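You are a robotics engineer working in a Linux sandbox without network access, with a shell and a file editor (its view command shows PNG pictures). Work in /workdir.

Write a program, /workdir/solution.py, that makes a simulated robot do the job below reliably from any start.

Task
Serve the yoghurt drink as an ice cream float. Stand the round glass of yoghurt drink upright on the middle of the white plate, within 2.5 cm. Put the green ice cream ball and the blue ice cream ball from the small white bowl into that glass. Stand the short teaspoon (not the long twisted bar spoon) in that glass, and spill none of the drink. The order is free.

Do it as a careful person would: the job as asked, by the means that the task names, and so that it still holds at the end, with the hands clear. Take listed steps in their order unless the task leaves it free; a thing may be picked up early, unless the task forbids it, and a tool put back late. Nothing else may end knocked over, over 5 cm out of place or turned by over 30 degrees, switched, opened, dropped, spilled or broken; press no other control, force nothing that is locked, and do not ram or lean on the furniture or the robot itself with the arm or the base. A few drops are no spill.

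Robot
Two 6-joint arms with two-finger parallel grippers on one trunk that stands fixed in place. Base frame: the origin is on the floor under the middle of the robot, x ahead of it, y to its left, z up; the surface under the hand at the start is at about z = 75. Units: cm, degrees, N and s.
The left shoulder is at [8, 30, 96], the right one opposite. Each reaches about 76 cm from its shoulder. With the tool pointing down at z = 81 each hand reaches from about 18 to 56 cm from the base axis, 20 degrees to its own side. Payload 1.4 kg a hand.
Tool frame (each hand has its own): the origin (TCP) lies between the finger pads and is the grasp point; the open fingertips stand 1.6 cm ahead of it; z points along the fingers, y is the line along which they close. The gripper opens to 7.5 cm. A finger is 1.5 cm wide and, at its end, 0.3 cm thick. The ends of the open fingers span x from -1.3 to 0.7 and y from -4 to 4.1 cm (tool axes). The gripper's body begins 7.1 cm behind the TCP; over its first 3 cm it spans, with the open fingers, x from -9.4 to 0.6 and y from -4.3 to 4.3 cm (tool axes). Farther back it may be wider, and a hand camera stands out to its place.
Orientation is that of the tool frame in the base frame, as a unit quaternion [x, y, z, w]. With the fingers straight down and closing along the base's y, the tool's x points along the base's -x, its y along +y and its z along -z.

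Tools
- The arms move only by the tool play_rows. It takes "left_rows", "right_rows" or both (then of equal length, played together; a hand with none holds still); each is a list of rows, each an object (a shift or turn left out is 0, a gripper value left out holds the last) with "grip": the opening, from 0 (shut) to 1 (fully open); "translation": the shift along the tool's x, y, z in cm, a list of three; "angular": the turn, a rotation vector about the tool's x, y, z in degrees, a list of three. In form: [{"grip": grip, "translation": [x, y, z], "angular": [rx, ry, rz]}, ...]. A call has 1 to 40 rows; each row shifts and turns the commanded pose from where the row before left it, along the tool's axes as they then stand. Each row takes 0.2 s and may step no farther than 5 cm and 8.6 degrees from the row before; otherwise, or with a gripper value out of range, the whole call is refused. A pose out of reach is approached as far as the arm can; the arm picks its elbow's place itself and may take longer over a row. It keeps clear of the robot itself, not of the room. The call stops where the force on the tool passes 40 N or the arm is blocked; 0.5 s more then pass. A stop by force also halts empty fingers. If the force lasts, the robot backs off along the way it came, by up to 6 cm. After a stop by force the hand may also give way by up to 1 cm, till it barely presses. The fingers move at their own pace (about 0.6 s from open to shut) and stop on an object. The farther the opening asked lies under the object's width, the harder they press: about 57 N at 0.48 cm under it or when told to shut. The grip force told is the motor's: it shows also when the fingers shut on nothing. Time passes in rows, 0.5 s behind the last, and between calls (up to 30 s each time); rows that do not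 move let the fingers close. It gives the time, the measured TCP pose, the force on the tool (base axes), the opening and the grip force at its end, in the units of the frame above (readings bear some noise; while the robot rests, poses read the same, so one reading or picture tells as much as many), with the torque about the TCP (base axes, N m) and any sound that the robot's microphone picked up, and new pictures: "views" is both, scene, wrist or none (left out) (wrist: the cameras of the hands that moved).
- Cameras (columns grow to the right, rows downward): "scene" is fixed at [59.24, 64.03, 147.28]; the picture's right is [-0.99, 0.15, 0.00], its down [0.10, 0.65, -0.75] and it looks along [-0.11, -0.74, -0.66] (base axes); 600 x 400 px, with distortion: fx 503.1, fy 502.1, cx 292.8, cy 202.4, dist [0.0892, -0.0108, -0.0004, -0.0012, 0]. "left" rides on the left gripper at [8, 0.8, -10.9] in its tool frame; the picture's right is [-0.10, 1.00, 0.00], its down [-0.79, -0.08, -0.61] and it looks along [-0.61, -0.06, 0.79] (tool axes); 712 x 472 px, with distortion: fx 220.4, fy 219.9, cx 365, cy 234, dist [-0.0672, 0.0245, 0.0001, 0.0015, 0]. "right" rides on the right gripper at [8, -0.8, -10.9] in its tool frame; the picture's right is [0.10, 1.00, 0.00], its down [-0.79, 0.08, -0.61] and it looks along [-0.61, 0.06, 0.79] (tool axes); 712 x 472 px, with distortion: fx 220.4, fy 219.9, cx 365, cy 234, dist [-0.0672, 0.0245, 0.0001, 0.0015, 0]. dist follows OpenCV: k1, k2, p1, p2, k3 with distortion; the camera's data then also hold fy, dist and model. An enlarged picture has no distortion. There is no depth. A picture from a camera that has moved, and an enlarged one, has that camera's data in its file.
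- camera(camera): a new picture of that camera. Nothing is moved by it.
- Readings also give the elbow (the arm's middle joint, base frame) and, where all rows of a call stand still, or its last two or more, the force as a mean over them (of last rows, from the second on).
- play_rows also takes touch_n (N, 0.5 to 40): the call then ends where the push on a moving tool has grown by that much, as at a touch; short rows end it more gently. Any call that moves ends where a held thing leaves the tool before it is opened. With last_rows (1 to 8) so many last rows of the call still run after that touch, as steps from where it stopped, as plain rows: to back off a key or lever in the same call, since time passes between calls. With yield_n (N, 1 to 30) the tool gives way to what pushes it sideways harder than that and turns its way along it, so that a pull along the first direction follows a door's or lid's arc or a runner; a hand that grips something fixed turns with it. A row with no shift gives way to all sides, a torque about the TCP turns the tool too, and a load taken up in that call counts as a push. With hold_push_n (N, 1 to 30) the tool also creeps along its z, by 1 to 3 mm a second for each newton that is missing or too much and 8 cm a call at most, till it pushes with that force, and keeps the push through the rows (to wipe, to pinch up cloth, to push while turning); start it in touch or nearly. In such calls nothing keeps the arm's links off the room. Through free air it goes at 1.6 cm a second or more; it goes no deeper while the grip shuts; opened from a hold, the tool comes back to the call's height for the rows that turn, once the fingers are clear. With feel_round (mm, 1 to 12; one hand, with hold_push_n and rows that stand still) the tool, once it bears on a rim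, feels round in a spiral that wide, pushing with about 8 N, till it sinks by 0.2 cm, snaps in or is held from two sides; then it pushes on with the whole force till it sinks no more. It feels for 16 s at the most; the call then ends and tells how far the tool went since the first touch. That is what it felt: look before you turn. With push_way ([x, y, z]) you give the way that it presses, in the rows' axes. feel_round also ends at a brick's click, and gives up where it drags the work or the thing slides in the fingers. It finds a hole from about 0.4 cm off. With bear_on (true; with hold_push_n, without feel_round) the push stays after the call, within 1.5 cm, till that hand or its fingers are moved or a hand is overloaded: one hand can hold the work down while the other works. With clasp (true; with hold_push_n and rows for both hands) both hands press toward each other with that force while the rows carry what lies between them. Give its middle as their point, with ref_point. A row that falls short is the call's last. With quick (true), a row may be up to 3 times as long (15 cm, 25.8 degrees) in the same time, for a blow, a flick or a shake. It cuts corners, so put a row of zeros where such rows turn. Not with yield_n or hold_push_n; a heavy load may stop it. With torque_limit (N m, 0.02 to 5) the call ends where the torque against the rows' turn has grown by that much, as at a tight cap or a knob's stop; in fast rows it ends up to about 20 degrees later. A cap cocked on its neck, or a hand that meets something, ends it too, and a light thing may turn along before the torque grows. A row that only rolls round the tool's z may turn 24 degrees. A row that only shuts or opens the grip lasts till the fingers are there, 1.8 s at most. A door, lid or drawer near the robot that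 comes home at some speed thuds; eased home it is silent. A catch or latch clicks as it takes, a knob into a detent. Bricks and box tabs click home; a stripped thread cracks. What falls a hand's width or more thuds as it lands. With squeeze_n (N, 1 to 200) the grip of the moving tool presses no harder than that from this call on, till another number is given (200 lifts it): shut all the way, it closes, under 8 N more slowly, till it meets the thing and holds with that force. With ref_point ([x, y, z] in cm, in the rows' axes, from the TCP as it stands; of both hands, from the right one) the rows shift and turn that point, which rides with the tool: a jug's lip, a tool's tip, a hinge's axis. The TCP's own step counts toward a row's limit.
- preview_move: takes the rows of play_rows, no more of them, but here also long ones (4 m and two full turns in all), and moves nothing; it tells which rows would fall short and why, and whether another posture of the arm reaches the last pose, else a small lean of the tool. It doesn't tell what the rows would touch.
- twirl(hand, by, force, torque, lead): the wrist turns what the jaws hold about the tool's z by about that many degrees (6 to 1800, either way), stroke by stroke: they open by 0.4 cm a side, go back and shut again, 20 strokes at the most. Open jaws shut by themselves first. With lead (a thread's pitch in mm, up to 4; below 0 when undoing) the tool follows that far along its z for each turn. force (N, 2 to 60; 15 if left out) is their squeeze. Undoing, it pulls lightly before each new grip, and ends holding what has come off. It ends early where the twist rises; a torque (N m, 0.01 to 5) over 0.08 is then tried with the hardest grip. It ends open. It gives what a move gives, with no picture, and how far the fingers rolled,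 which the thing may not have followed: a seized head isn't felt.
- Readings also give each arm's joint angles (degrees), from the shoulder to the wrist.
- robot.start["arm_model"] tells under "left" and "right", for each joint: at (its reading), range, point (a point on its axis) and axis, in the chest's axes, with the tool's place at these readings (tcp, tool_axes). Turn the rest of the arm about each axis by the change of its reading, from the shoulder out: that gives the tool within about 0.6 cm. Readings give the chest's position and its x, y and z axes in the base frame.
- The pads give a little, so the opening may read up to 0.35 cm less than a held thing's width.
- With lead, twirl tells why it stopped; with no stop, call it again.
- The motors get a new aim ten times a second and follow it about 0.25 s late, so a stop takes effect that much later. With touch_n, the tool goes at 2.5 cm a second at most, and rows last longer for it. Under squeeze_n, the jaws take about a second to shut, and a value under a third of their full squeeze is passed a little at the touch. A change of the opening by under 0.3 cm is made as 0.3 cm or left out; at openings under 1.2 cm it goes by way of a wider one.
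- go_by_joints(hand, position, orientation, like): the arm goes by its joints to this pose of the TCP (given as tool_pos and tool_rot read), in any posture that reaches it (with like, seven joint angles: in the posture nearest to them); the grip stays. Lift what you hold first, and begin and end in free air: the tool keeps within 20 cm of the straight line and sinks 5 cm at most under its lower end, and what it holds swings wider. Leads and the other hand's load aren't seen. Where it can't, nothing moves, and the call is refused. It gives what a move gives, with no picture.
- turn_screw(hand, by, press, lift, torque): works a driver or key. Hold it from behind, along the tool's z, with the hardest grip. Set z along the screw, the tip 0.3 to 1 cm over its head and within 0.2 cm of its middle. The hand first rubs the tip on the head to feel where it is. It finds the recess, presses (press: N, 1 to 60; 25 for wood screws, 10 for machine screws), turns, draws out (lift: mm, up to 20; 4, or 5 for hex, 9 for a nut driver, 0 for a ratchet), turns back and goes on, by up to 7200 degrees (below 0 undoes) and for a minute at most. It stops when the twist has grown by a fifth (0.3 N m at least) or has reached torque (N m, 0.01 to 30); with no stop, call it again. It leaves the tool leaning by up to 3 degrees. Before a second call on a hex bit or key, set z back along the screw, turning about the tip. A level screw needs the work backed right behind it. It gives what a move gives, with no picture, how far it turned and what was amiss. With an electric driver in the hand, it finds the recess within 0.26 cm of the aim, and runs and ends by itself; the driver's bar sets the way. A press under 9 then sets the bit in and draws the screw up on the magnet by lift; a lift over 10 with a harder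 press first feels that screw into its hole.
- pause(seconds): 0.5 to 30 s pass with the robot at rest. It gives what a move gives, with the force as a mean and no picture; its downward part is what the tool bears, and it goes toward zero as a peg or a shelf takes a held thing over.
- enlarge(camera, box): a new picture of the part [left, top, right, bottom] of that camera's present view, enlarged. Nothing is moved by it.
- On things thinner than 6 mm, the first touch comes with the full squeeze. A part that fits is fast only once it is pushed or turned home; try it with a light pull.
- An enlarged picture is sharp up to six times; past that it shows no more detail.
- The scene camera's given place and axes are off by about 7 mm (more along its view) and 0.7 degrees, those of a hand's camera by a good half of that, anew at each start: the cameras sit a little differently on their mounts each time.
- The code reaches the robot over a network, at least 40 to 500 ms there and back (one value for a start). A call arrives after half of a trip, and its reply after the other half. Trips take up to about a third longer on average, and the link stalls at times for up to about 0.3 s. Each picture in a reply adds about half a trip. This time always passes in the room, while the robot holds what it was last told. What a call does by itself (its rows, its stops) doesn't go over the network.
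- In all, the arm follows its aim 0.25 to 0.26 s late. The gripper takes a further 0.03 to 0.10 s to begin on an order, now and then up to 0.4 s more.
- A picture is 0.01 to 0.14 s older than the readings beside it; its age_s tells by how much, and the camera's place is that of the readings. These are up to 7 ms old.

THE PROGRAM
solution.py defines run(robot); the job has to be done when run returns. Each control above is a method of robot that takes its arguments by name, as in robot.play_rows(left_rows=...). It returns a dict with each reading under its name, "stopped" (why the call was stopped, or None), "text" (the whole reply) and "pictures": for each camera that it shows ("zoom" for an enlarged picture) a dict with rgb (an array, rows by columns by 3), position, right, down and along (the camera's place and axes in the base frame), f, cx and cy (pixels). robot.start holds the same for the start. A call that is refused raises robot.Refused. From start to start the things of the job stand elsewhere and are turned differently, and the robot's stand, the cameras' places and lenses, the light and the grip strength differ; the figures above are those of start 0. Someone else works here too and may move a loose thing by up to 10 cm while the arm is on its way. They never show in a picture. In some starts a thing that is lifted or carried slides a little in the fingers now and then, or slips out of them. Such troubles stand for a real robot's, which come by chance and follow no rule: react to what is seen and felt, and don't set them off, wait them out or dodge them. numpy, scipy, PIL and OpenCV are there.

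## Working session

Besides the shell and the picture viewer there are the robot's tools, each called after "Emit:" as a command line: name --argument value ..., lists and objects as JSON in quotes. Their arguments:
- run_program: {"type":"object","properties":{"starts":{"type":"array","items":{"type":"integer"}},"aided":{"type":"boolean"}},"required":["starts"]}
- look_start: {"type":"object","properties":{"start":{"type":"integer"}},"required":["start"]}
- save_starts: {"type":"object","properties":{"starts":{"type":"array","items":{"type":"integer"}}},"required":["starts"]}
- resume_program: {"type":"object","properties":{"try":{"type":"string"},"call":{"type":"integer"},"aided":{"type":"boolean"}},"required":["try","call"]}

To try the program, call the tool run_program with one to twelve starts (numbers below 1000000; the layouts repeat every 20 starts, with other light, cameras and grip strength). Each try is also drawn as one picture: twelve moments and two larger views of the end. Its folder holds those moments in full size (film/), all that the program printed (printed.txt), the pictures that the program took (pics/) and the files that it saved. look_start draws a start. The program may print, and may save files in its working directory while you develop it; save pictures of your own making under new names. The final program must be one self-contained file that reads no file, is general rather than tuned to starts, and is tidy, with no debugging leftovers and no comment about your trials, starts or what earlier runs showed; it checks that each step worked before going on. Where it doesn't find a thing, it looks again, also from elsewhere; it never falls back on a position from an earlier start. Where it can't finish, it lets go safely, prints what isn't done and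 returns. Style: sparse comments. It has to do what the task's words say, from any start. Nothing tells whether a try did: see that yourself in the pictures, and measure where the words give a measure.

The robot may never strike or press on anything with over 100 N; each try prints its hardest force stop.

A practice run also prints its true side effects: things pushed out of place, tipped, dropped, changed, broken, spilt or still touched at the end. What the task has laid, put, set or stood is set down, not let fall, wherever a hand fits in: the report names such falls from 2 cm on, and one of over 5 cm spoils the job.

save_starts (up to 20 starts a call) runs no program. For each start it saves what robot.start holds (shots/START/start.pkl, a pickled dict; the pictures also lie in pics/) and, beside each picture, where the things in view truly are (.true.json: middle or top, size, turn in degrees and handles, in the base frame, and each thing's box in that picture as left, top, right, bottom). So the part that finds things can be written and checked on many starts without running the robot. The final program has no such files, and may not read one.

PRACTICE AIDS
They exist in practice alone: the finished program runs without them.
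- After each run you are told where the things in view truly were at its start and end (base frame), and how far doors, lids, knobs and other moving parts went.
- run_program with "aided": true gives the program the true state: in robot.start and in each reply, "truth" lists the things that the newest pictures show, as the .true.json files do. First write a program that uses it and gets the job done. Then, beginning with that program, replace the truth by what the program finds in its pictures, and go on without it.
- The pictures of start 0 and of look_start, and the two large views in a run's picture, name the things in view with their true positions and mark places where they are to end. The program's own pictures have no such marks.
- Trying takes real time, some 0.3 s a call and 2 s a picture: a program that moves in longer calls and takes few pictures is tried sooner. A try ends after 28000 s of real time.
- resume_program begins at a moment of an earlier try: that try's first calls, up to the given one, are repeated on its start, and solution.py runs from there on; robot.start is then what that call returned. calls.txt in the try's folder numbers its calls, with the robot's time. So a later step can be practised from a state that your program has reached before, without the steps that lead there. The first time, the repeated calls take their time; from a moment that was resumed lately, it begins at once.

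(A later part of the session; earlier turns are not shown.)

```bash
cd /workdir; cat src/see.py src/fit.py src/room.py
```

```text
ANY, DARK, YELLOW = (0.0, 0.0, 0.0), (1.0, 0.0, 0.0), (0.0, -1.5, 0.0)
FINGER_EDGE = np.array([[.65, 1.85, -4], [.65, .68, -1.1], [.65, .22, 1.5], [.65, .13, 1.6], [.65, 0, 1.6], [-.6, 0, 1.6], [-1.7, 0, .4]])
FINGER_HULL = np.array([[.65, 0, 1.6], [.65, .25, 1.6], [-.6, 0, 1.6], [.65, 2.7, -6.1], [-7, 0, -6.1], [-7, 2.7, -6.1], [.65, 0, -7.1]])
BODY_HULL = np.array([[x, y, z] for x in (0.7, -9.4) for y in (-4.6, 4.6) for z in (-6.6, -10)] + [[-3, y, -15] for y in (-4, 4)])


def circle(z, r, count, sign=ANY):
    a = 2 * np.pi * (np.arange(count) + 0.5) / count
    out = np.c_[np.cos(a), np.sin(a), 0 * a]
    return np.hstack([out * r + z * UP, np.cross(UP, out), out, np.tile(sign, (count, 1)), np.ones((count, 1))])


def contour(eye, z, inset, sign):
    """Where the line of sight grazes the glass."""
    r = np.interp(z, GLASS_Z, GLASS_R) - inset
    slope = (np.interp(z + 0.2, GLASS_Z, GLASS_R) - np.interp(z - 0.2, GLASS_Z, GLASS_R)) / 0.4
    c = (r + slope * (eye[2] - z)) / np.hypot(*eye[:2])
    rows = []
    for side in (1, -1):
        a = np.arctan2(eye[1], eye[0]) + side * np.arccos(c.clip(-1, 1))
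        pts, normal = np.c_[r * np.cos(a), r * np.sin(a), z], np.c_[np.cos(a), np.sin(a), -slope]
        rows.append(np.c_[pts, unit(np.cross(normal, pts - eye)), unit(normal), np.tile(sign, (len(z), 1)), np.abs(c) < 0.98])
    return np.vstack(rows)


# An outline's rows hold: place, tangent, outward direction, the step expected there, and whether it shows.
def glass_outline(eye):
    level = circle(DRINK_H, DRINK_R, 72)
    level[level[:, 6:8] @ eye[:2] < DRINK_R, 9:12] = YELLOW
    return np.vstack([level, circle(RIM_H, RIM_R - 0.15, 32), circle(RIM_H, RIM_R + 0.15, 40),
                      contour(eye, 0.55 + 2.5 * np.linspace(0, 1, 24) ** 1.5, 0.08, YELLOW),
                      contour(eye, np.linspace(3.6, 8.6, 16), 0.03, ANY)])


def plate_outline(eye):
    return np.vstack([circle(PLATE_H, PLATE_R, 200), circle(PLATE_H - 0.6, PLATE_R - 0.9, 60)])


def bowl_outline(eye):
    return np.vstack([circle(BOWL_H, BOWL_R, 100), circle(BOWL_H, BOWL_R - 0.3, 100), circle(BOWL_FLOOR, 3.3, 40)])


def ball_outline(colour):
    def outline(eye):
        rows = circle(0, BALL_R - 0.07, 60, (0, -1, -1.5) if colour == 'green' else (0, 1.5, 0))
        facing = Rot.align_vectors([unit(eye)], [UP])[0].as_matrix()
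        rows[:, :9] = (rows[:, :9].reshape(-1, 3, 3) @ facing.T).reshape(-1, 9)
        return rows
    return outline


def scoop_outline(axis, side):
    """The rim of the teaspoon's bowl, round its middle."""
    rows = circle(0, 1, 70)
    u, v = rows[:, :2].T
    pts = np.outer(2.15 * u, axis) + np.outer(1.4 * v * (1 - 0.12 * u), side)
    rows[:, :9] = np.c_[pts, unit(np.roll(pts, -1, 0) - np.roll(pts, 1, 0)), unit(pts)]
    return lambda eye: rows


class Look(View):
    """A hand camera's picture, with the tool's pose and the part of it that the hand leaves open."""

    def __init__(self, pic, mount, width):
        super().__init__(pic)
        self.tool = self.R @ mount['R'].T
        self.tcp, self.width = self.p - self.tool @ mount['p'], width
        self.remount(mount['error'])
        self.blurs = {}
        cover = np.zeros(self.rgb.shape[:2], np.uint8)
        for hull in ((FINGER_HULL + [0, width / 2, 0]), (FINGER_HULL + [0, width / 2, 0]) * [1, -1, 1], BODY_HULL):
            cv2.fillConvexPoly(cover, cv2.convexHull(self.project(self.tcp + hull @ self.tool.T).astype(np.int32)), 1)
        self.open = cv2.dilate(cover, np.ones((7, 7), np.uint8)) == 0

    def smoothed(self, sigma):
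        if sigma not in self.blurs:
            self.blurs[sigma] = blur(linear(self.rgb), sigma)
        return self.blurs[sigma]

    def hiding(self, pts):
        look = copy.copy(self)
        cover = cv2.fillConvexPoly(np.zeros(self.open.shape, np.uint8), cv2.convexHull(self.project(pts).clip(-2000, 2000).astype(np.int32)), 1)
        look.open = self.open & (cover == 0)
        return look

    def remount(self, error):
        self.p, self.R = self.p + self.tool @ error[:3], self.R @ rotvec([0, 0, error[3]])
        return self

    def tilted(self, tilt):
        look, turn = copy.copy(self), rotvec([*tilt, 0])
        look.p, look.R, look.tool = self.tcp + turn @ (self.p - self.tcp), turn @ self.R, turn @ self.tool
        return look

    def mount_error(self):
        """How the camera sits off its mount, from where the fingers show."""
        steps = [np.linspace(a, b, max(2, int(np.linalg.norm(b - a) / 0.12)), endpoint=False) for a, b in zip(FINGER_EDGE, FINGER_EDGE[1:])]
        edge = np.vstack(steps) + [0, self.width / 2, 0]
        mid, along = (edge[1:] + edge[:-1]) / 2, unit(edge[1:] - edge[:-1])
        pts, tangent = (np.vstack([a, a * [1, -1, 1]]) @ self.tool.T for a in (mid, along))
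        side = np.repeat([1, -1], len(mid))[:, None]

        def outline(x):
            look = copy.copy(self).remount(x)
            px = look.project(self.tcp + pts)
            t = unit(look.project(self.tcp + pts + 0.02 * tangent) - px)
            return px, np.c_[-t[:, 1], t[:, 0]] * side, np.tile(DARK, (len(px), 1)), np.ones(len(px), bool)
        return fit_outline(self, outline, np.zeros(4), np.zeros(4), np.array([.4, .4, .5, .01]), (14, 10, 6, 4, 3), floor=0.028)

    def seeds(self, shape, mean, spread, count):
        """The likeliest of many random poses, by the edges near their outlines."""
        x = mean + spread * np.random.default_rng(0).normal(size=(count, 5))
        rows = shape(self.tilted(mean[3:]).p - mean[:3])
        rows = rows[rows[:, 12] > 0][::3]
        turn = rotvec(np.c_[x[:, 3:], np.zeros(count)])
        pts = self.tcp + (x[:, None, :3] + rows[:, :3] - self.tcp) @ turn
        px, seen = self.project(pts), self.sees(pts, 3)
        t = unit(self.project(pts + 0.02 * rows[:, 3:6]) - px + 1e-9)
        normal = np.stack([t[..., 1], -t[..., 0]], -1)
        normal *= np.sign(((self.project(pts + 0.02 * rows[:, 6:9]) - px) * normal).sum(-1))[..., None]
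        gy, gx = np.gradient(self.smoothed(1.0)[..., 0])
        norm = 1 / (blur(gx * gx + gy * gy, 3.0) + 0.006 ** 2)
        lines = blur(np.dstack([(gx * gx - gy * gy) * norm, 2 * gx * gy * norm]), 2.5)
        down, across = (sample(g, px) for g in np.gradient(self.smoothed(3.0), axis=(0, 1)))
        nx, ny = normal[..., 0], normal[..., 1]
        c, s = np.moveaxis(sample(lines, px), -1, 0)
        step = ((across * nx[..., None] + down * ny[..., None]) * rows[:, 9:12]).sum(-1)
        hit = np.where(rows[:, 9:12].any(axis=1), np.tanh(step / 0.018), c * (nx * nx - ny * ny) + s * 2 * nx * ny)
        score = (hit * seen).sum(1) / (seen.sum(1) + 0.25 * len(rows)) - 0.004 * (((x - mean) / spread) ** 2).sum(1)
        return x[np.argsort(-score)[:5]]

    def measure(self, shape, foot, reach, tilt=(0, 0), height=0.8, lean=4.0):
        """Fits a round thing near foot, and the hand's unread tilt with it. Gives foot, tilt and the fit's score."""
        mean = np.r_[foot, tilt]
        spread = np.array([reach, reach, height, np.radians(lean), np.radians(lean)])

        def outline(x):
            look = self.tilted(x[3:])
            rows = shape(look.p - x[:3])
            pts = rows[:, :3] + x[:3]
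            return *trace(look, pts, rows[:, 3:6], rows[:, 6:9]), rows[:, 9:12], look.sees(pts, 4) & (rows[:, 12] > 0)
        fits = [fit_outline(self, outline, x, mean, spread, (12, 8, 5, 3, 2.5)) for x in self.seeds(shape, mean, spread, int(3000 + 700 * reach ** 2))]
        x, score = max(((x, score - 0.01 * max((((x - mean) / spread) ** 2).sum() - 6, 0)) for x, score in fits), key=lambda fit: fit[1])
        self.debug = outline(x), fits  #D
        return x[:3], x[3:], score

    def afloat(self, colour, foot):
        """How clearly a ball shows on the drink."""
        plan = Plan.around(self, foot, 14, 0.1)
        return float(plan.disc(plan.tint(colour, foot[2] + DRINK_H + 0.4), 0.7)[plan.distance(foot) < 2.9].max())

    def in_hand(self, colour):
        """Whether a ball shows between the fingertips."""
        img, px = channels(self.rgb), self.project(self.tcp + (BALL_IN_HAND + circle(0, 0.5, 12)[:, :3]) @ self.tool.T)
        return tinge(colour, sample(blur(img, 2), px[None]) - np.median(img[self.open], axis=0)).mean() > 0.25

    def handle(self, foot):
        """How clearly an unbroken rod, other than the glass's rim, runs from the drink up past the rim."""
        a, b, r, s = np.random.default_rng(0).uniform(size=(4, 8000))
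        low, high = (np.c_[radius * np.cos(2 * np.pi * angle), radius * np.sin(2 * np.pi * angle), 0 * angle + z]
                     for angle, radius, z in ((a, 1.8 * np.sqrt(r), DRINK_H), (b, 2.2 + s, RIM_H)))
        pts = foot + low[:, None] + (high - low)[:, None] * np.linspace(0.3, 1.55, 39)[:, None]
        scale = self.K[0, 0] / np.linalg.norm(foot + 7 * UP - self.p)
        px, img, ridge = self.project(pts), self.smoothed(max(0.7, 0.05 * scale)), 0
        run = px[:, -1] - px[:, 0]
        normal = scale * unit(run)[:, None, ::-1] * [1, -1]
        for aside, width in itertools.product((-0.06, 0, 0.06), (0.16, 0.36)):
            left, middle, right = (sample(img, px + (aside + k * width) * normal) for k in (-1, 0, 1))
            ridge = np.maximum(ridge, np.sqrt(((middle - left) * (middle - right)).sum(-1).clip(0)) / np.maximum(middle[..., 0], 0.5))
        on_rim = np.abs(np.linalg.norm((self.on_plane(px, foot[2] + RIM_H) - foot)[..., :2], axis=-1) - RIM_R) < 0.4
        faintest = np.sort(np.where(on_rim, 1, ridge * self.sees(pts, 6)), axis=1)[:, 3]
        return float((faintest * (on_rim.mean(1) < 0.25) * (np.linalg.norm(run, axis=1) > 2.5 * scale)).max())


def linear(rgb):
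    """Brightness, yellowness and greenness as parts of the picture's usual brightness."""
    r, g, b = rgb.astype(np.float32).transpose(2, 0, 1) / max(np.percentile(rgb[::4, ::4], 75), 60)
    return np.dstack([(r + g + b) / 3, (r + g) / 2 - b, g - (r + b) / 2]).astype(np.float32)


def sample(img, px):
    px = px.astype(np.float32)
    return np.vstack([cv2.remap(img, px[i:i + 30000], None, cv2.INTER_LINEAR, borderMode=cv2.BORDER_REPLICATE) for i in range(0, len(px), 30000)])


def snap(sharp, soft, px, normal, sign, reach, floor):
    """The strongest step across each outline point that is no soft shadow: its place and its weight (0 to 1).

    sign holds the expected change of each channel along the normal; all zeros takes any step."""
    steps = np.linspace(-reach, reach, 2 * int(np.ceil(2 * reach)) + 1)
    along = np.stack([-normal[:, 1], normal[:, 0]], -1)
    line = px[:, None] + normal[:, None] * steps[None, :, None]

    def rise(img, shifts):
        slope = np.gradient(sum(sample(img, line + k * along[:, None]) for k in shifts) / len(shifts), steps, axis=1)
        return np.where(sign.any(axis=1)[:, None], np.einsum('nsc,nc->ns', slope, sign), np.linalg.norm(slope, axis=2)).clip(0)
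    gain = (rise(sharp, (-3, -1.5, 0, 1.5, 3)) - rise(soft, (0,))).clip(0) * (1 - 0.4 * (steps / reach) ** 2)
    k = gain[:, 1:-1].argmax(1) + 1
    lo, top, hi = (gain[np.arange(len(px)), k + i] for i in (-1, 0, 1))
    shift = steps[k] + (steps[1] - steps[0]) * np.clip(0.5 * (lo - hi) / np.minimum(lo - 2 * top + hi, -1e-9), -1, 1)
    return px + normal * shift[:, None], top ** 2 / (top ** 2 + floor ** 2) * (top >= np.maximum(lo, hi))


def fit_outline(view, outline, x0, mean, spread, reaches, floor=0.007, near=1.0):
    """Moves the parameters till outline(x) -> (pixels, normals, signs, visible) lies on the picture's edges.

    Gives the parameters and the share of the visible outline that found its edge."""
    x = np.array(x0, float)
    for reach in reaches:
        sigma = max(0.8, reach / 6)
        px, normal, sign, seen = outline(x)
        if seen.sum() < 12:
            return x, 0.0
        edge, weight = snap(view.smoothed(sigma), view.smoothed(2 * sigma + 2.5), px, normal, sign, reach, floor / np.sqrt(sigma))
        weight, scale = weight * seen, max(near * 0.7, reach / 4)
        for _ in range(4):
            miss = ((outline(x)[0] - edge) * normal).sum(1)
            J = np.array([((outline(x + d)[0] - edge) * normal).sum(1) - miss for d in np.diag(spread * 0.01)]).T / 0.01
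            w = weight / (1 + (miss / scale) ** 2) ** 2 / scale ** 2 * 0.15
            x = x - spread * np.linalg.solve(J.T @ (J * w[:, None]) + np.eye(len(x)), J.T @ (w * miss) + (x - mean) / spread)
    miss = ((outline(x)[0] - edge) * normal).sum(1)
    return x, float((weight * np.exp(-0.5 * (miss / near) ** 2)).sum() / seen.sum())


def trace(view, pts, tangent, outward):
    """Pixels of outline points and their normals, on the side that outward points to."""
    px = view.project(pts)
    t = unit(view.project(pts + 0.02 * tangent) - px + 1e-9)
    normal = np.stack([t[:, 1], -t[:, 0]], -1)
    side = ((view.project(pts + 0.02 * outward) - px) * normal).sum(1)
    return px, normal * np.where(side < 0, -1, 1)[:, None]


CLUTTER_H = 11.0
PROFILES = {
    'plate': np.array([[0, PLATE_FLOOR], [4.3, PLATE_FLOOR], [PLATE_R - 0.2, PLATE_H], [PLATE_R, PLATE_H]]),
    'bowl': np.array([[0, BOWL_FLOOR], [3.2, BOWL_FLOOR], [3.7, 1.3], [4.5, 2.3], [5.1, 3.5], [BOWL_R - 0.35, BOWL_H], [BOWL_R, BOWL_H]]),
    'glass': np.array([[0, DRINK_H], [2.9, DRINK_H], [2.95, 9.2], [3.3, 9.2], [4.1, 4.0]]),
    'ball': np.array([[0, BALL_R], [0.6, 1.05], [1.05, 0.6], [BALL_R, 0]])}


def box_points(x, y, z):
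    return np.stack(np.meshgrid(x, y, z), -1).reshape(-1, 3)


def hand_points(width):
    """Points on the fingers, the gripper's body, the camera and the wrist, in the tool frame."""
    depth = np.array([0, 0.4, 0.8, 1.3, 1.8, 2.3, 2.9, 3.5, 4.2, 5, 6, 7.7])
    thick = np.interp(depth, [0, 2.7, 7.7], [0.25, 0.7, 2.6])
    fingers = [np.c_[0.65 - part * (1.25 + 0.85 * depth), side * (width / 2 + thick), 1.6 - depth] for part in (0, 0.5, 1) for side in (1, -1)]
    return np.vstack(fingers + [box_points(np.linspace(-9.4, 0.6, 5), np.linspace(-4.4, 4.4, 5), [-7.1, -10]),
                                box_points([-8, -1], [-3.5, 3.5], [-14, -19, -24, -28]),
                                box_points([7, 8.7, 10.4], [-2.2, 0, 2.2], [-10.2, -13.4]), box_points([1, 4], [-1.5, 1.5], [-13, -16])])


def glass_points():
    return np.vstack([circle(z, r, 16)[:, :3] for z, r in ((0, 2.9), (0.8, 3.7), (3, 4.15), (6, 3.8), (9.3, 3.4))])


def spoon_points(centre, way):
    side = np.cross(UP, way)
    return np.vstack([centre + np.linspace(-7, 7, 12)[:, None] * way, centre + 4.8 * way + 1.45 * side, centre + 4.8 * way - 1.45 * side])


def distance_table(profile):
    r, z = np.meshgrid(np.arange(0, 25, 0.05), np.arange(-5, 25, 0.05), indexing='ij')
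    inside = z < np.interp(r, *profile.T, right=-9)
    return 0.05 * (distance_transform_edt(~inside) - distance_transform_edt(inside))


class Room:
    """Where things were last seen, and how far points are from them."""

    def __init__(self):
        self.at = {}
        self.tables = {kind: distance_table(profile) for kind, profile in PROFILES.items()}
        self.clutter = None

    def ground(self, p):
        tops = [self.at[n][2] + np.interp(np.linalg.norm(flat(p - self.at[n])), *PROFILES[n].T, right=-9) for n in ('plate', 'bowl') if n in self.at]
        return max(tops + [TABLE])

    def gap(self, pts, name):
        d, table = pts - self.at[name], self.tables[name if name in PROFILES else 'ball']
        i, j = np.hypot(d[..., 0], d[..., 1]) / 0.05, (d[..., 2] + 5) / 0.05
        return table[i.clip(0, table.shape[0] - 1).astype(int), j.clip(0, table.shape[1] - 1).astype(int)].min(-1)

    def clearance(self, pts, skip=()):
        """The least distance of each set of points from the robot's platform and the things."""
        gaps = [np.linalg.norm(pts - pts.clip(*PLATFORM), axis=-1).min(-1) - 0.5]
        gaps += [self.gap(pts, name) for name in self.at if name not in skip]
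        if self.clutter is not None and 'clutter' not in skip:
            corner, cell, distance = self.clutter
            i, j = np.moveaxis(((pts[..., :2] - corner) / cell).clip(0, np.array(distance.shape) - 1).astype(int), -1, 0)
            gaps.append(np.maximum(distance[i, j], pts[..., 2] - TABLE - CLUTTER_H).min(-1))
        return np.min(gaps, axis=0)

    def map_clutter(self, looks, centre, way):
        """Takes whatever shows round the spoon, and is neither bare counter nor known, for a tall thing."""
        shown = free = False
        for look in looks:
            plan = Plan.around(look, centre, 26, 0.25)
            img, seen = plan.layer(TABLE)
            bare = plan.plain(img) > 0.62
            for name, radius, height in (('plate', PLATE_R, PLATE_H), ('bowl', BOWL_R, BOWL_H), ('glass', 4, 9.2)):
                for z in np.linspace(0, height, 4) if name in self.at else ():
                    scale = (look.p[2] - TABLE) / max(look.p[2] - TABLE - z, 3)
                    bare |= plan.distance(look.p + scale * (self.at[name] - look.p)) < radius * scale + 2.5
            for spot in spoon_points(centre, way):
                bare |= plan.distance(spot) < 2.0
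            busy = cv2.morphologyEx((seen & ~bare).astype(np.uint8), cv2.MORPH_CLOSE, np.ones((5, 5), np.uint8)) > 0
            shown, free = shown | seen, free | (seen & ~busy)
        busy = (shown & ~free & (plan.x[:, None] > PLATFORM[1, 0] + 3)).astype(np.uint8)
        busy = cv2.morphologyEx(busy, cv2.MORPH_OPEN, cv2.getStructuringElement(cv2.MORPH_ELLIPSE, (17, 17)), borderValue=0)
        self.clutter = (np.array([plan.x[0], plan.y[0]]), plan.cell, distance_transform_edt(busy == 0) * plan.cell) if busy.any() else None

    def shift_clutter(self, by):
        if self.clutter is not None:
            self.clutter[0][:] += by[:2]
```

```bash
cd /workdir; cat src/find.py src/dev.py; cat tools/lg.sh tools/show.py tools/util.py
```

```text
TABLE = 75.0
PLATFORM = np.array([[-30, -43, 0], [16, 43, 84]])
PLATE_R, PLATE_H, PLATE_FLOOR = 8.42, 1.9, 0.6
BOWL_R, BOWL_H, BOWL_FLOOR = 5.8, 4.6, 0.5
BALLS, BALL_R, BALL_IN_HAND = ('green', 'blue'), 1.2, np.array([-0.1, 0, 0.9])
GLASS_Z = np.array([0, 0.3, 0.8, 1.5, 2.2, 3, 4, 5, 6, 7, 8, 8.8])
GLASS_R = np.array([2.66, 3.22, 3.6, 3.88, 3.99, 4.03, 4.0, 3.88, 3.68, 3.45, 3.22, 3.08])
RIM_R, RIM_H, DRINK_R, DRINK_H = 3.1, 9.05, 3.8, 3.2
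SPOON_L = 14.0


def channels(rgb):
    """Log brightness, yellowness and greenness."""
    r, g, b = np.log(rgb.astype(np.float32) + 12).transpose(2, 0, 1)
    return np.dstack([(r + g + b) / 3, (r + g) / 2 - b, g - (r + b) / 2])


def tinge(colour, d):
    """How far a difference in those channels looks like a ball's colour: 0 to 1."""
    cold, warm = d[..., 2] - d[..., 1] / 2, d[..., 1] + 2 * d[..., 2] / 3
    return (np.minimum(cold / 0.06, warm / 0.2) if colour == 'green' else np.minimum(cold / 0.15, -d[..., 1] / 0.15)).clip(0, 1)


def blur(img, sigma):
    return cv2.GaussianBlur(img, (0, 0), sigma)


def correlate(img, kernel):
    return cv2.filter2D(img.astype(np.float32), -1, kernel.astype(np.float32), borderType=cv2.BORDER_CONSTANT)


class Plan:
    """A picture resampled onto level planes; rows run along x, columns along y."""

    def __init__(self, view, xs=(12, 90), ys=(-55, 60), cell=0.2):
        self.view, self.cell = view, cell
        self.x, self.y = np.arange(*xs, cell), np.arange(*ys, cell)
        self.source = channels(view.rgb)
        centre = np.array([self.x.mean(), self.y.mean(), TABLE])
        per_cell = view.K[0, 0] * cell / np.linalg.norm(centre - view.p)
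        if per_cell > 1.5:
            self.source = blur(self.source, 0.4 * per_cell)

    @classmethod
    def around(cls, view, centre, reach, cell):
        return cls(view, (centre[0] - reach, centre[0] + reach), (centre[1] - reach, centre[1] + reach), cell)

    def distance(self, centre):
        return np.hypot(self.x[:, None] - centre[0], self.y - centre[1])

    def points(self, z):
        return np.stack(np.broadcast_arrays(self.x[:, None], self.y[None], z), -1)

    def covered(self, z):
        """How far each place lies behind the edge of the robot's platform, as the camera sees it."""
        pts, eye = self.points(z), self.view.p
        overhead = pts + (eye - pts) * np.clip((PLATFORM[1, 2] - z) / (eye[2] - z), 0, 1)
        return np.minimum(PLATFORM[1, 0] - np.minimum(pts[..., 0] + 1, overhead[..., 0]), PLATFORM[1, 1] - np.abs(overhead[..., 1]))

    def layer(self, z):
        pts = self.points(z)
        px = self.view.project(pts).astype(np.float32)
        img = cv2.remap(self.source, px[..., 0], px[..., 1], cv2.INTER_LINEAR, borderMode=cv2.BORDER_REPLICATE)
        return img, self.view.sees(pts, 2) & (self.covered(z) < 0)

    def offsets(self, reach):
        a = np.arange(-np.ceil(reach / self.cell), np.ceil(reach / self.cell) + 1) * self.cell
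        return np.meshgrid(a, a, indexing='ij')

    def ring(self, z, radius, floor=0.012):
        """How well the edges round each place follow a level circle: 1 at most."""
        img, seen = self.layer(z)
        g = blur(img[..., 0], 0.8)
        gx, gy = cv2.Sobel(g, -1, 0, 1) / 8, cv2.Sobel(g, -1, 1, 0) / 8
        norm = seen / (blur(gx * gx + gy * gy, 1.0) + floor ** 2)
        dx, dy = self.offsets(radius + 1)
        k = np.exp(-0.5 * ((np.hypot(dx, dy) - radius) / (0.8 * self.cell)) ** 2)
        k, a = k / k.sum(), 2 * np.arctan2(dy, dx)
        return correlate((gx * gx - gy * gy) * norm, k * np.cos(a)) + correlate(2 * gx * gy * norm, k * np.sin(a))

    def disc(self, img, outer, inner=-1.0):
        r = np.hypot(*self.offsets(outer))
        k = (r <= outer) & (r > inner)
        return correlate(img, k / k.sum())

    def peaks(self, score, count=3, apart=4.0):
        score, out = score.copy(), []
        for _ in range(count):
            i, j = np.unravel_index(score.argmax(), score.shape)
            out.append((float(score[i, j]), np.array([self.x[i], self.y[j]])))
            score[self.distance(out[-1][1]) < apart] = -np.inf
        return out

    def table_colour(self):
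        img, seen = self.layer(TABLE)
        return np.median(img[seen] if seen.any() else self.source.reshape(-1, 3), axis=0)

    def plate(self):
        return self.ring(TABLE + PLATE_H, PLATE_R)

    def bowl(self):
        img, _ = self.layer(TABLE + BOWL_H)
        return self.ring(TABLE + BOWL_H, BOWL_R - 0.1) * np.minimum(self.disc(self.plain(img), BOWL_R - 0.8) / 0.3, 1)

    def glass(self, foot=TABLE):
        ref = self.table_colour()
        img, seen = self.layer(foot + DRINK_H)
        d = img - ref
        drink = np.clip(np.maximum(d[..., 1] / 0.2, (img[..., 0] - 5.35) / 0.1), 0, 1) * (d[..., 0] > -0.3) * (d[..., 1] < 0.6) * seen
        fill = self.disc(drink, DRINK_R - 0.5)
        return fill * (self.ring(foot + RIM_H, RIM_R) + self.ring(foot + DRINK_H, DRINK_R)).clip(0)

    def plain(self, img):
        """How much each place looks like bare counter or white china."""
        d = img - self.table_colour()
        gx, gy = np.gradient(blur(img[..., 0], 0.2 / self.cell), self.cell)
        odd = (d[..., 0] / 0.7) ** 4 + (d[..., 1] / 0.16) ** 2 + (d[..., 2] / 0.08) ** 2 + (gx * gx + gy * gy) / 0.35 ** 2
        return np.exp(-odd)

    def tint(self, colour, z):
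        img, seen = self.layer(z)
        return tinge(colour, img - self.table_colour()) * seen

    def ball(self, colour, z):
        img, tint = self.layer(z)[0], self.tint(colour, z)
        spot = self.disc(tint, BALL_R - 0.2) - 1.5 * self.disc(tint, BALL_R + 1.6, BALL_R + 0.7)
        return spot * np.minimum(self.disc(self.plain(img), BALL_R + 3, BALL_R + 0.7) / 0.5, 1)

    def spoons(self, z=TABLE, headings=range(0, 360, 6), where=True):
        """The likeliest teaspoons, each as score, middle and way from handle to bowl. A part may lie under the platform."""
        (img, seen), depth = self.layer(z + 0.7), self.covered(z + 0.7)
        level = (img[..., 0] * 40).astype(np.uint8)
        ground = cv2.medianBlur(level, 2 * int(3.5 / self.cell) + 1) / 40
        tint = np.linalg.norm(img[..., 1:] - self.table_colour()[1:], axis=-1)
        mark = np.tanh((np.hypot(img[..., 0] - ground, tint) / 0.2) ** 2) * self.view.sees(self.points(z + 0.7), 2) * (depth < 1.2)
        for score, centre in self.peaks(self.plate(), 1):
            if score > 0.6:
                mark *= np.where(np.abs(self.distance(centre) - PLATE_R) < 1.0, 0.5, 1)
        under, clear = depth > -0.5, seen & (depth < -2)
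        metal, plain = np.where(under, 0.55, mark), self.plain(img) * clear
        dx, dy = self.offsets(SPOON_L / 2 + 3)
        best, heading = np.full(seen.shape, -1.0), np.zeros(seen.shape)

        def mean(img, part):
            return correlate(img, part / part.sum())
        for h in np.radians(headings):
            u, v = dx * np.cos(h) + dy * np.sin(h), dy * np.cos(h) - dx * np.sin(h)
            oval, off, handle = np.hypot((u - 4.8) / 2.15, v / 1.45), np.abs(v), (u > -6.6) & (u < 1.8)
            neck, grip = mean(metal, handle & (u > -2) & (off < 0.22)), mean(metal, handle & (u < -2) & (off < 0.3))
            flank = np.maximum(*(mean(mark, handle & (side * v > 0.8) & (side * v < 1.6)) for side in (1, -1)))
            beyond = np.maximum(*(mean(mark, (side * u > 7.7) & (side * u < 10) & (off < 0.4)) for side in (1, -1)))
            cup = mean(metal, oval < 0.9) - mean(mark, (oval > 1.3) & (oval < 1.8))
            around = (np.abs(u) < 9.5) & (off < 3.5) & (oval > 1.5) & ((off > 1.3) | (u < -8))
            score = cup.clip(0) ** 0.4 * ((neck - flank).clip(0) * (grip - flank).clip(0) * (grip - 0.7 * beyond).clip(0)) ** 0.2
            score *= np.minimum((mean(plain, around) + 0.05) / (0.75 * mean(clear, around) + 0.07), 1)
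            score *= (4 - 5 * mean(under, (np.abs(u) < 7) & (off < 0.3))).clip(0, 1)
            heading[score > best], best = h, np.maximum(best, score)
        for score, xy in self.peaks(best * where, 3, 6.0):
            h = heading.flat[self.distance(xy).argmin()]
            way = np.array([np.cos(h), np.sin(h), 0])
            if not self.long_stem(mark, xy + 4.8 * way[:2], h):
                yield score, np.r_[xy, z], way

    def long_stem(self, mark, scoop, heading):
        """Whether the stem runs on past where a teaspoon's would end."""
        angle = heading + np.radians(np.linspace(-12, 12, 33))[:, None, None]
        back, aside = np.arange(3, 17, 0.25)[:, None], np.array([-0.9, 0, 0.9])
        x, y = scoop[0] - back * np.cos(angle) - aside * np.sin(angle), scoop[1] - back * np.sin(angle) + aside * np.cos(angle)
        across = map_coordinates(mark, [(x - self.x[0]) / self.cell, (y - self.y[0]) / self.cell], order=1)
        ridge = across[..., 1] - across[..., ::2].max(-1)
        ridge = ridge[ridge.sum(1).argmax()]
        return ridge[back[:, 0] > 13].mean() > max(0.4 * ridge[back[:, 0] < 11].mean(), 0.1)


import time, pickle
np.set_printoptions(precision=2, suppress=True, linewidth=200)
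TRUTH, SPY, FITS = {}, [], []
NAMES = {'plate': 'side plate', 'bowl': 'small bowl', 'glass': 'round glass', 'spoon': 'teaspoon', 'green': 'green ice cream ball', 'blue': 'blue ice cream ball'}
MOVES = open('moves.txt', 'w')


class Spy:
    def __init__(self, robot):
        self.robot, self.start, self.Refused, self.n, self.t, self.spent = robot, robot.start, robot.Refused, 0, 0, {}
        self.t0 = time.time()
        self.note(robot.start)
        SPY.append(self)

    def note(self, r):
        for t in r.get('truth', []):
            TRUTH[t['name']] = t
        self.t = r.get('time', self.t)
        return r

    def __getattr__(self, name):
        def call(**kw):
            t0 = time.time()
            r = self.note(getattr(self.robot, name)(**kw))
            self.n += 1
            a = self.spent.setdefault(name, [0, 0]); a[0] += 1; a[1] += time.time() - t0
            return r
        return call

    def done(self):
        log('spent', {k: (v[0], round(v[1])) for k, v in self.spent.items()}, round(time.time() - self.t0))


def log(*a):
    line = f'[{SPY[0].n} {SPY[0].t:.0f}s] ' + ' '.join(str(x) for x in a)
    MOVES.write(line + '\n'); MOVES.flush()
    if a[0] in ('spent',):
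        print(line)


def rel(name, p):
    t = TRUTH.get(NAMES[name])
    if not t:
        return ''
    c = np.array(t['centre'], float)
    if name not in ('green', 'blue'):
        c[2] = t['foot_top_z'][0]
    return 'd=' + str(np.array(p) - c[:len(p)])


def log_truth(name):
    t = TRUTH.get(NAMES[name])
    if t:
        log('   TRUE', name, t['centre'], 'yaw', t['yaw'], 'tilt', t['tilt'], t['foot_top_z'])


def log_move(arm, r, p, R, n):
    extra = [l[:160] for l in r['text'].split('\n') if not l.startswith(('time', 'left_', 'right_', 'chest')) and 'allow a turn' not in l]
    MOVES.write(f"    . {SPY[0].n} {arm.side[0]} n={n} p={arm.p} lag={arm.p - p} {np.degrees(logrot(arm.R @ R.T)).round(1)} F={r[arm.side + '_wrist_force']} w={arm.width} {r[arm.side + '_finger_force']} {r['stopped'] or ''} {extra or ''}\n")


def keep(look, **kw):
    FITS.append(dict(n=SPY[0].n, tcp=look.tcp, tool=look.tool, p=look.p, R=look.R, width=look.width, open=np.packbits(look.open), shape=look.open.shape, truth={k: TRUTH.get(v) for k, v in NAMES.items()}, **kw))
    pickle.dump(FITS, open('fits.pkl', 'wb'))


def log_fit(look, name, foot, tilt, score, value=None):
    log('fit', name, foot, 'tilt', np.degrees(tilt).round(1), 'score', round(score, 2), '' if value is None else round(value, 2), rel(name, foot), 'tcp', look.tcp)
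    keep(look, name=name, foot=foot, tilt=tilt, score=score, px=look.debug[0][0][look.debug[0][3]])


def log_spoon(look, c, h, score):
    t = TRUTH.get('teaspoon')
    log('fit spoon', c, round(h), 'score', round(score, 2), rel('spoon', c), round((h - t['yaw'] + 180) % 360 - 180) if t else '', 'tcp', look.tcp)
    keep(look, name='spoon', foot=c, tilt=(0, 0), heading=h, score=score, px=look.project(spoon_points(c + 0.7 * UP, rotvec(np.radians(h) * UP)[:, 0])))


def log_clutter(room):
    pickle.dump(room.clutter, open(f'clutter{SPY[0].n}.pkl', 'wb'))
#!/bin/bash
# lg.sh run from to [all]
f=runs/$1/moves.txt
awk -v a=$2 -v b=$3 -v all=$4 '{n=-1; if ($1==".") n=$2; else {n=$1; gsub(/\[/,"",n)}; n=n+0; if (n>=a && n<=b && (all=="all" || $1!=".")) print}' $f | sed -e 's/; the commanded pose is now the measured one.*//' -e 's/  */ /g' | cut -c1-${W:-190}
# show.py cols scale run:n,n,n ...   (draws fit outlines)
import sys; sys.path.insert(0,'/workdir/tools')
from util import *
cols,sc=int(sys.argv[1]),float(sys.argv[2]); ims=[]
for a in sys.argv[3:]:
    run,ns=a.split(':'); run=run.replace('_','_start'); P=pics_of(run)
    try: F=pickle.load(open(f'/workdir/runs/{run}/fits.pkl','rb'))
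    except Exception: F=[]
    for n in ns.split(','):
        raw=n.endswith('r'); n=int(n.rstrip('r'))
        im=np.array(Image.open(P[n]).convert('RGB')); im=cv2.resize(im,None,fx=sc,fy=sc,interpolation=cv2.INTER_AREA if sc<1 else cv2.INTER_CUBIC)
        for f in F:
            if f['n']==n and not raw: dots(im,f['px'][::2 if len(f['px'])>40 else 1],(255,0,0) if f['score']>0.45 else (0,0,255),s=sc,r=1)
        c=np.zeros((int(472*sc),int(712*sc),3),np.uint8); h,w=min(im.shape[0],c.shape[0]),min(im.shape[1],c.shape[1]); c[:h,:w]=im[:h,:w]
        cv2.putText(c,f'{run[:3]}/{run[9:]} #{n}',(4,14),0,0.45,(255,255,0),1); ims.append(c)
while len(ims)%cols: ims.append(ims[0]*0)
save(np.vstack([np.hstack(ims[i:i+cols]) for i in range(0,len(ims),cols)]))
import sys,json,pickle,glob,os
sys.path.insert(0,'/workdir/src')
import numpy as np,cv2
from PIL import Image
from base import *
np.set_printoptions(precision=2,suppress=True,linewidth=180)
def loadpic(f):
    f=f[:-4] if f.endswith('.png') else f
    d=json.load(open(f+'.json')); d['rgb']=np.array(Image.open(f+'.png').convert('RGB')); return d
def load(f): return View(loadpic(f))
def draw(im,px,col=(255,0,0),s=1,closed=False):
    px=(np.asarray(px)+0.5)*s-0.5
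    cv2.polylines(im,[np.round(px*16).astype(np.int32).reshape(-1,1,2)],closed,col,1,cv2.LINE_AA,4)
def dots(im,px,col=(255,0,0),s=1,r=1):
    for p in np.asarray(px).reshape(-1,2):
        p=(p+0.5)*s-0.5
        if np.all(np.abs(p)<1e5): cv2.circle(im,(int(round(p[0])),int(round(p[1]))),r,col,-1)
def big(im,s): return cv2.resize(im,None,fx=s,fy=s,interpolation=cv2.INTER_CUBIC)
def save(im,f='/tmp/a.png'): Image.fromarray(im).save(f)
def circ(c,r,n=90):
    a=np.linspace(0,2*np.pi,n); return np.c_[c[0]+r*np.cos(a),c[1]+r*np.sin(a),np.full(n,c[2])]
def mods(*names):
    G=globals()
    for n in names: exec(compile(open(f'/workdir/src/{n}.py').read(),f'/workdir/src/{n}.py','exec'),G)
    sys._getframe(1).f_globals.update({k:v for k,v in G.items() if not k.startswith('__')})
def truth(s):
    T={}
    for c in ('scene','left','right'):
        for t in json.load(open(f'/workdir/shots/{s}/pics/000_{c}.true.json'))['things']: T.setdefault(t['name'],t)
    return T
def pics_of(run):
    d=glob.glob(f'/workdir/runs/{run}')[0]
    ns=[int(l.split()[0].rstrip(':.')) for l in open(d+'/calls.txt') if l[:1].strip().isdigit() or l.strip()[:1].isdigit() if 'camera' in l or 'enlarge' in l]
    fs=sorted(f for f in glob.glob(d+'/pics/*.png') if not os.path.basename(f).startswith('000'))
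    return dict(zip(ns,fs))
def look_of(run,n):
    run=run.replace('_','_start') if 'start' not in run else run
    F=[f for f in pickle.load(open(f'/workdir/runs/{run}/fits.pkl','rb')) if f['n']==n]; f=F[0]
    L=Look.__new__(Look); View.__init__(L,loadpic(pics_of(run)[n]))
    L.p,L.R,L.tool,L.tcp,L.width=f['p'],f['R'],f['tool'],f['tcp'],f['width']
    L.blurs={}
    h,w=f.get('shape',(472,712)); L.open=np.unpackbits(f['open'])[:h*w].reshape(h,w).astype(bool)
    return L,F
```

```bash
cd /workdir; grep -n "ball grasp\|at ball\|trouble" runs/027_start29/moves.txt | head -60; cat src/e8.py
```

```text
69:[54 78s] ball grasp left -0.71 z [ 0.47 -0.53 -0.71] x [-0.47  0.53 -0.71] tilt 0.0
83:[63 106s] at ball [-0.14  0.1  -0.11]
86:[65 108s] at ball [-0.16  0.1  -0.03]
89:[69 113s] trouble the green ball was missed
98:[75 129s] ball grasp right -0.58 z [ 0.18  0.62 -0.77] x [-0.22 -0.73 -0.64] tilt -0.0
111:[82 149s] at ball [0.31 0.15 1.36]
114:[84 152s] at ball [0.36 0.12 0.52]
117:[87 156s] trouble the blue ball was missed
123:[90 162s] ball grasp right -1.27 z [ 0.2   0.16 -0.97] x [-0.01  0.99  0.17] tilt 0.2
137:[98 188s] at ball [0.59 0.19 1.85]
138:[98 188s] trouble the fingers did not get round the green ball
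144:[101 196s] ball grasp right 0.04 z [ 0.32  0.28 -0.91] x [-0.68 -0.6  -0.42] tilt -0.0
155:[107 206s] at ball [0.2  0.11 0.9 ]
158:[109 208s] at ball [0.21 0.15 0.43]
161:[112 211s] trouble the blue ball was missed
167:[115 216s] ball grasp right -0.71 z [ 0.36  0.35 -0.87] x [-0.62 -0.6  -0.5 ] tilt 0.0
179:[122 228s] at ball [0.27 0.18 1.59]
180:[122 228s] trouble the fingers did not get round the green ball
186:[125 232s] ball grasp right -0.73 z [ 0.41  0.09 -0.91] x [-0.89 -0.19 -0.42] tilt 0.0
196:[130 243s] at ball [0.21 0.18 0.9 ]
199:[132 245s] at ball [0.28 0.18 0.35]
229:[155 290s] ball grasp right -0.06 z [ 0.56  0.11 -0.82] x [-0.8  -0.16 -0.57] tilt -0.0
239:[162 301s] at ball [0.25 0.32 1.62]
240:[162 301s] trouble the fingers did not get round the green ball
245:[165 305s] ball grasp right -0.66 z [ 0.67 -0.23 -0.71] x [-0.67  0.23 -0.71] tilt 0.0
255:[172 319s] at ball [0.25 0.06 0.72]
258:[174 322s] at ball [0.38 0.31 0.46]
261:[177 325s] trouble the green ball was missed
266:[180 331s] ball grasp right -0.68 z [ 0.56  0.11 -0.82] x [-0.8  -0.15 -0.57] tilt -0.0
277:[188 358s] at ball [0.2  0.09 1.29]
280:[190 361s] at ball [ 0.13  0.08 -0.11]
283:[193 364s] trouble the green ball was missed
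288:[196 369s] ball grasp right -0.98 z [ 0.32  0.47 -0.82] x [-0.15 -0.83 -0.54] tilt -0.2
297:[202 399s] at ball [-0.09  0.06  0.68]
300:[204 401s] at ball [-0.05 -0.04  0.13]
303:[207 405s] trouble the green ball was missed


def run(robot):
    from collections import Counter
    robot = Spy(robot)
    job = Job(robot)
    job.survey()

    def z(name):
        robot.camera(camera='scene')
        return TRUTH[NAMES[name]]['centre'][2]

    def soft(f, *a, **k):
        with contextlib.suppress(Trouble):
            f(*a, **k)

    def seize(arm, name, *a):
        p = arm.p
        soft(arm.grip, 2.9, squeeze_n=200)
        out, empty = [], 0
        for k in range(40):
            soft(arm.grip, 2.55, squeeze_n=200)
            w0 = arm.width
            soft(arm.grip, 2.33, wait=1, squeeze_n=1)
            out.append(f'{w0:.2f}>{arm.width:.2f}/{arm.force:.1f}')
            if k % 4 == 3:
                if z(name) < 76.6:
                    break
                soft(arm.grip, 2.9, squeeze_n=200)
        soft(arm.shift, 4.5 * UP, step=1.0)
        seen = arm.look().in_hand(name)
        print(name, len(out), dict(Counter(o.split('/')[0] for o in out)), 'forces', np.percentile([float(o.split('/')[1]) for o in out], [0, 25, 50, 75, 100]), out[-5:], '| up', round(arm.p[2] - p[2], 1), round(z(name) - 76.7, 1), seen)
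        soft(arm.reach, p, step=0.4, within=0.2, slack=1.2)
        soft(arm.grip, 3.0)
        raise Trouble('over')
    job.seize = seize
    for colour in BALLS:
        job.attempt(job.pick_ball, colour)
```

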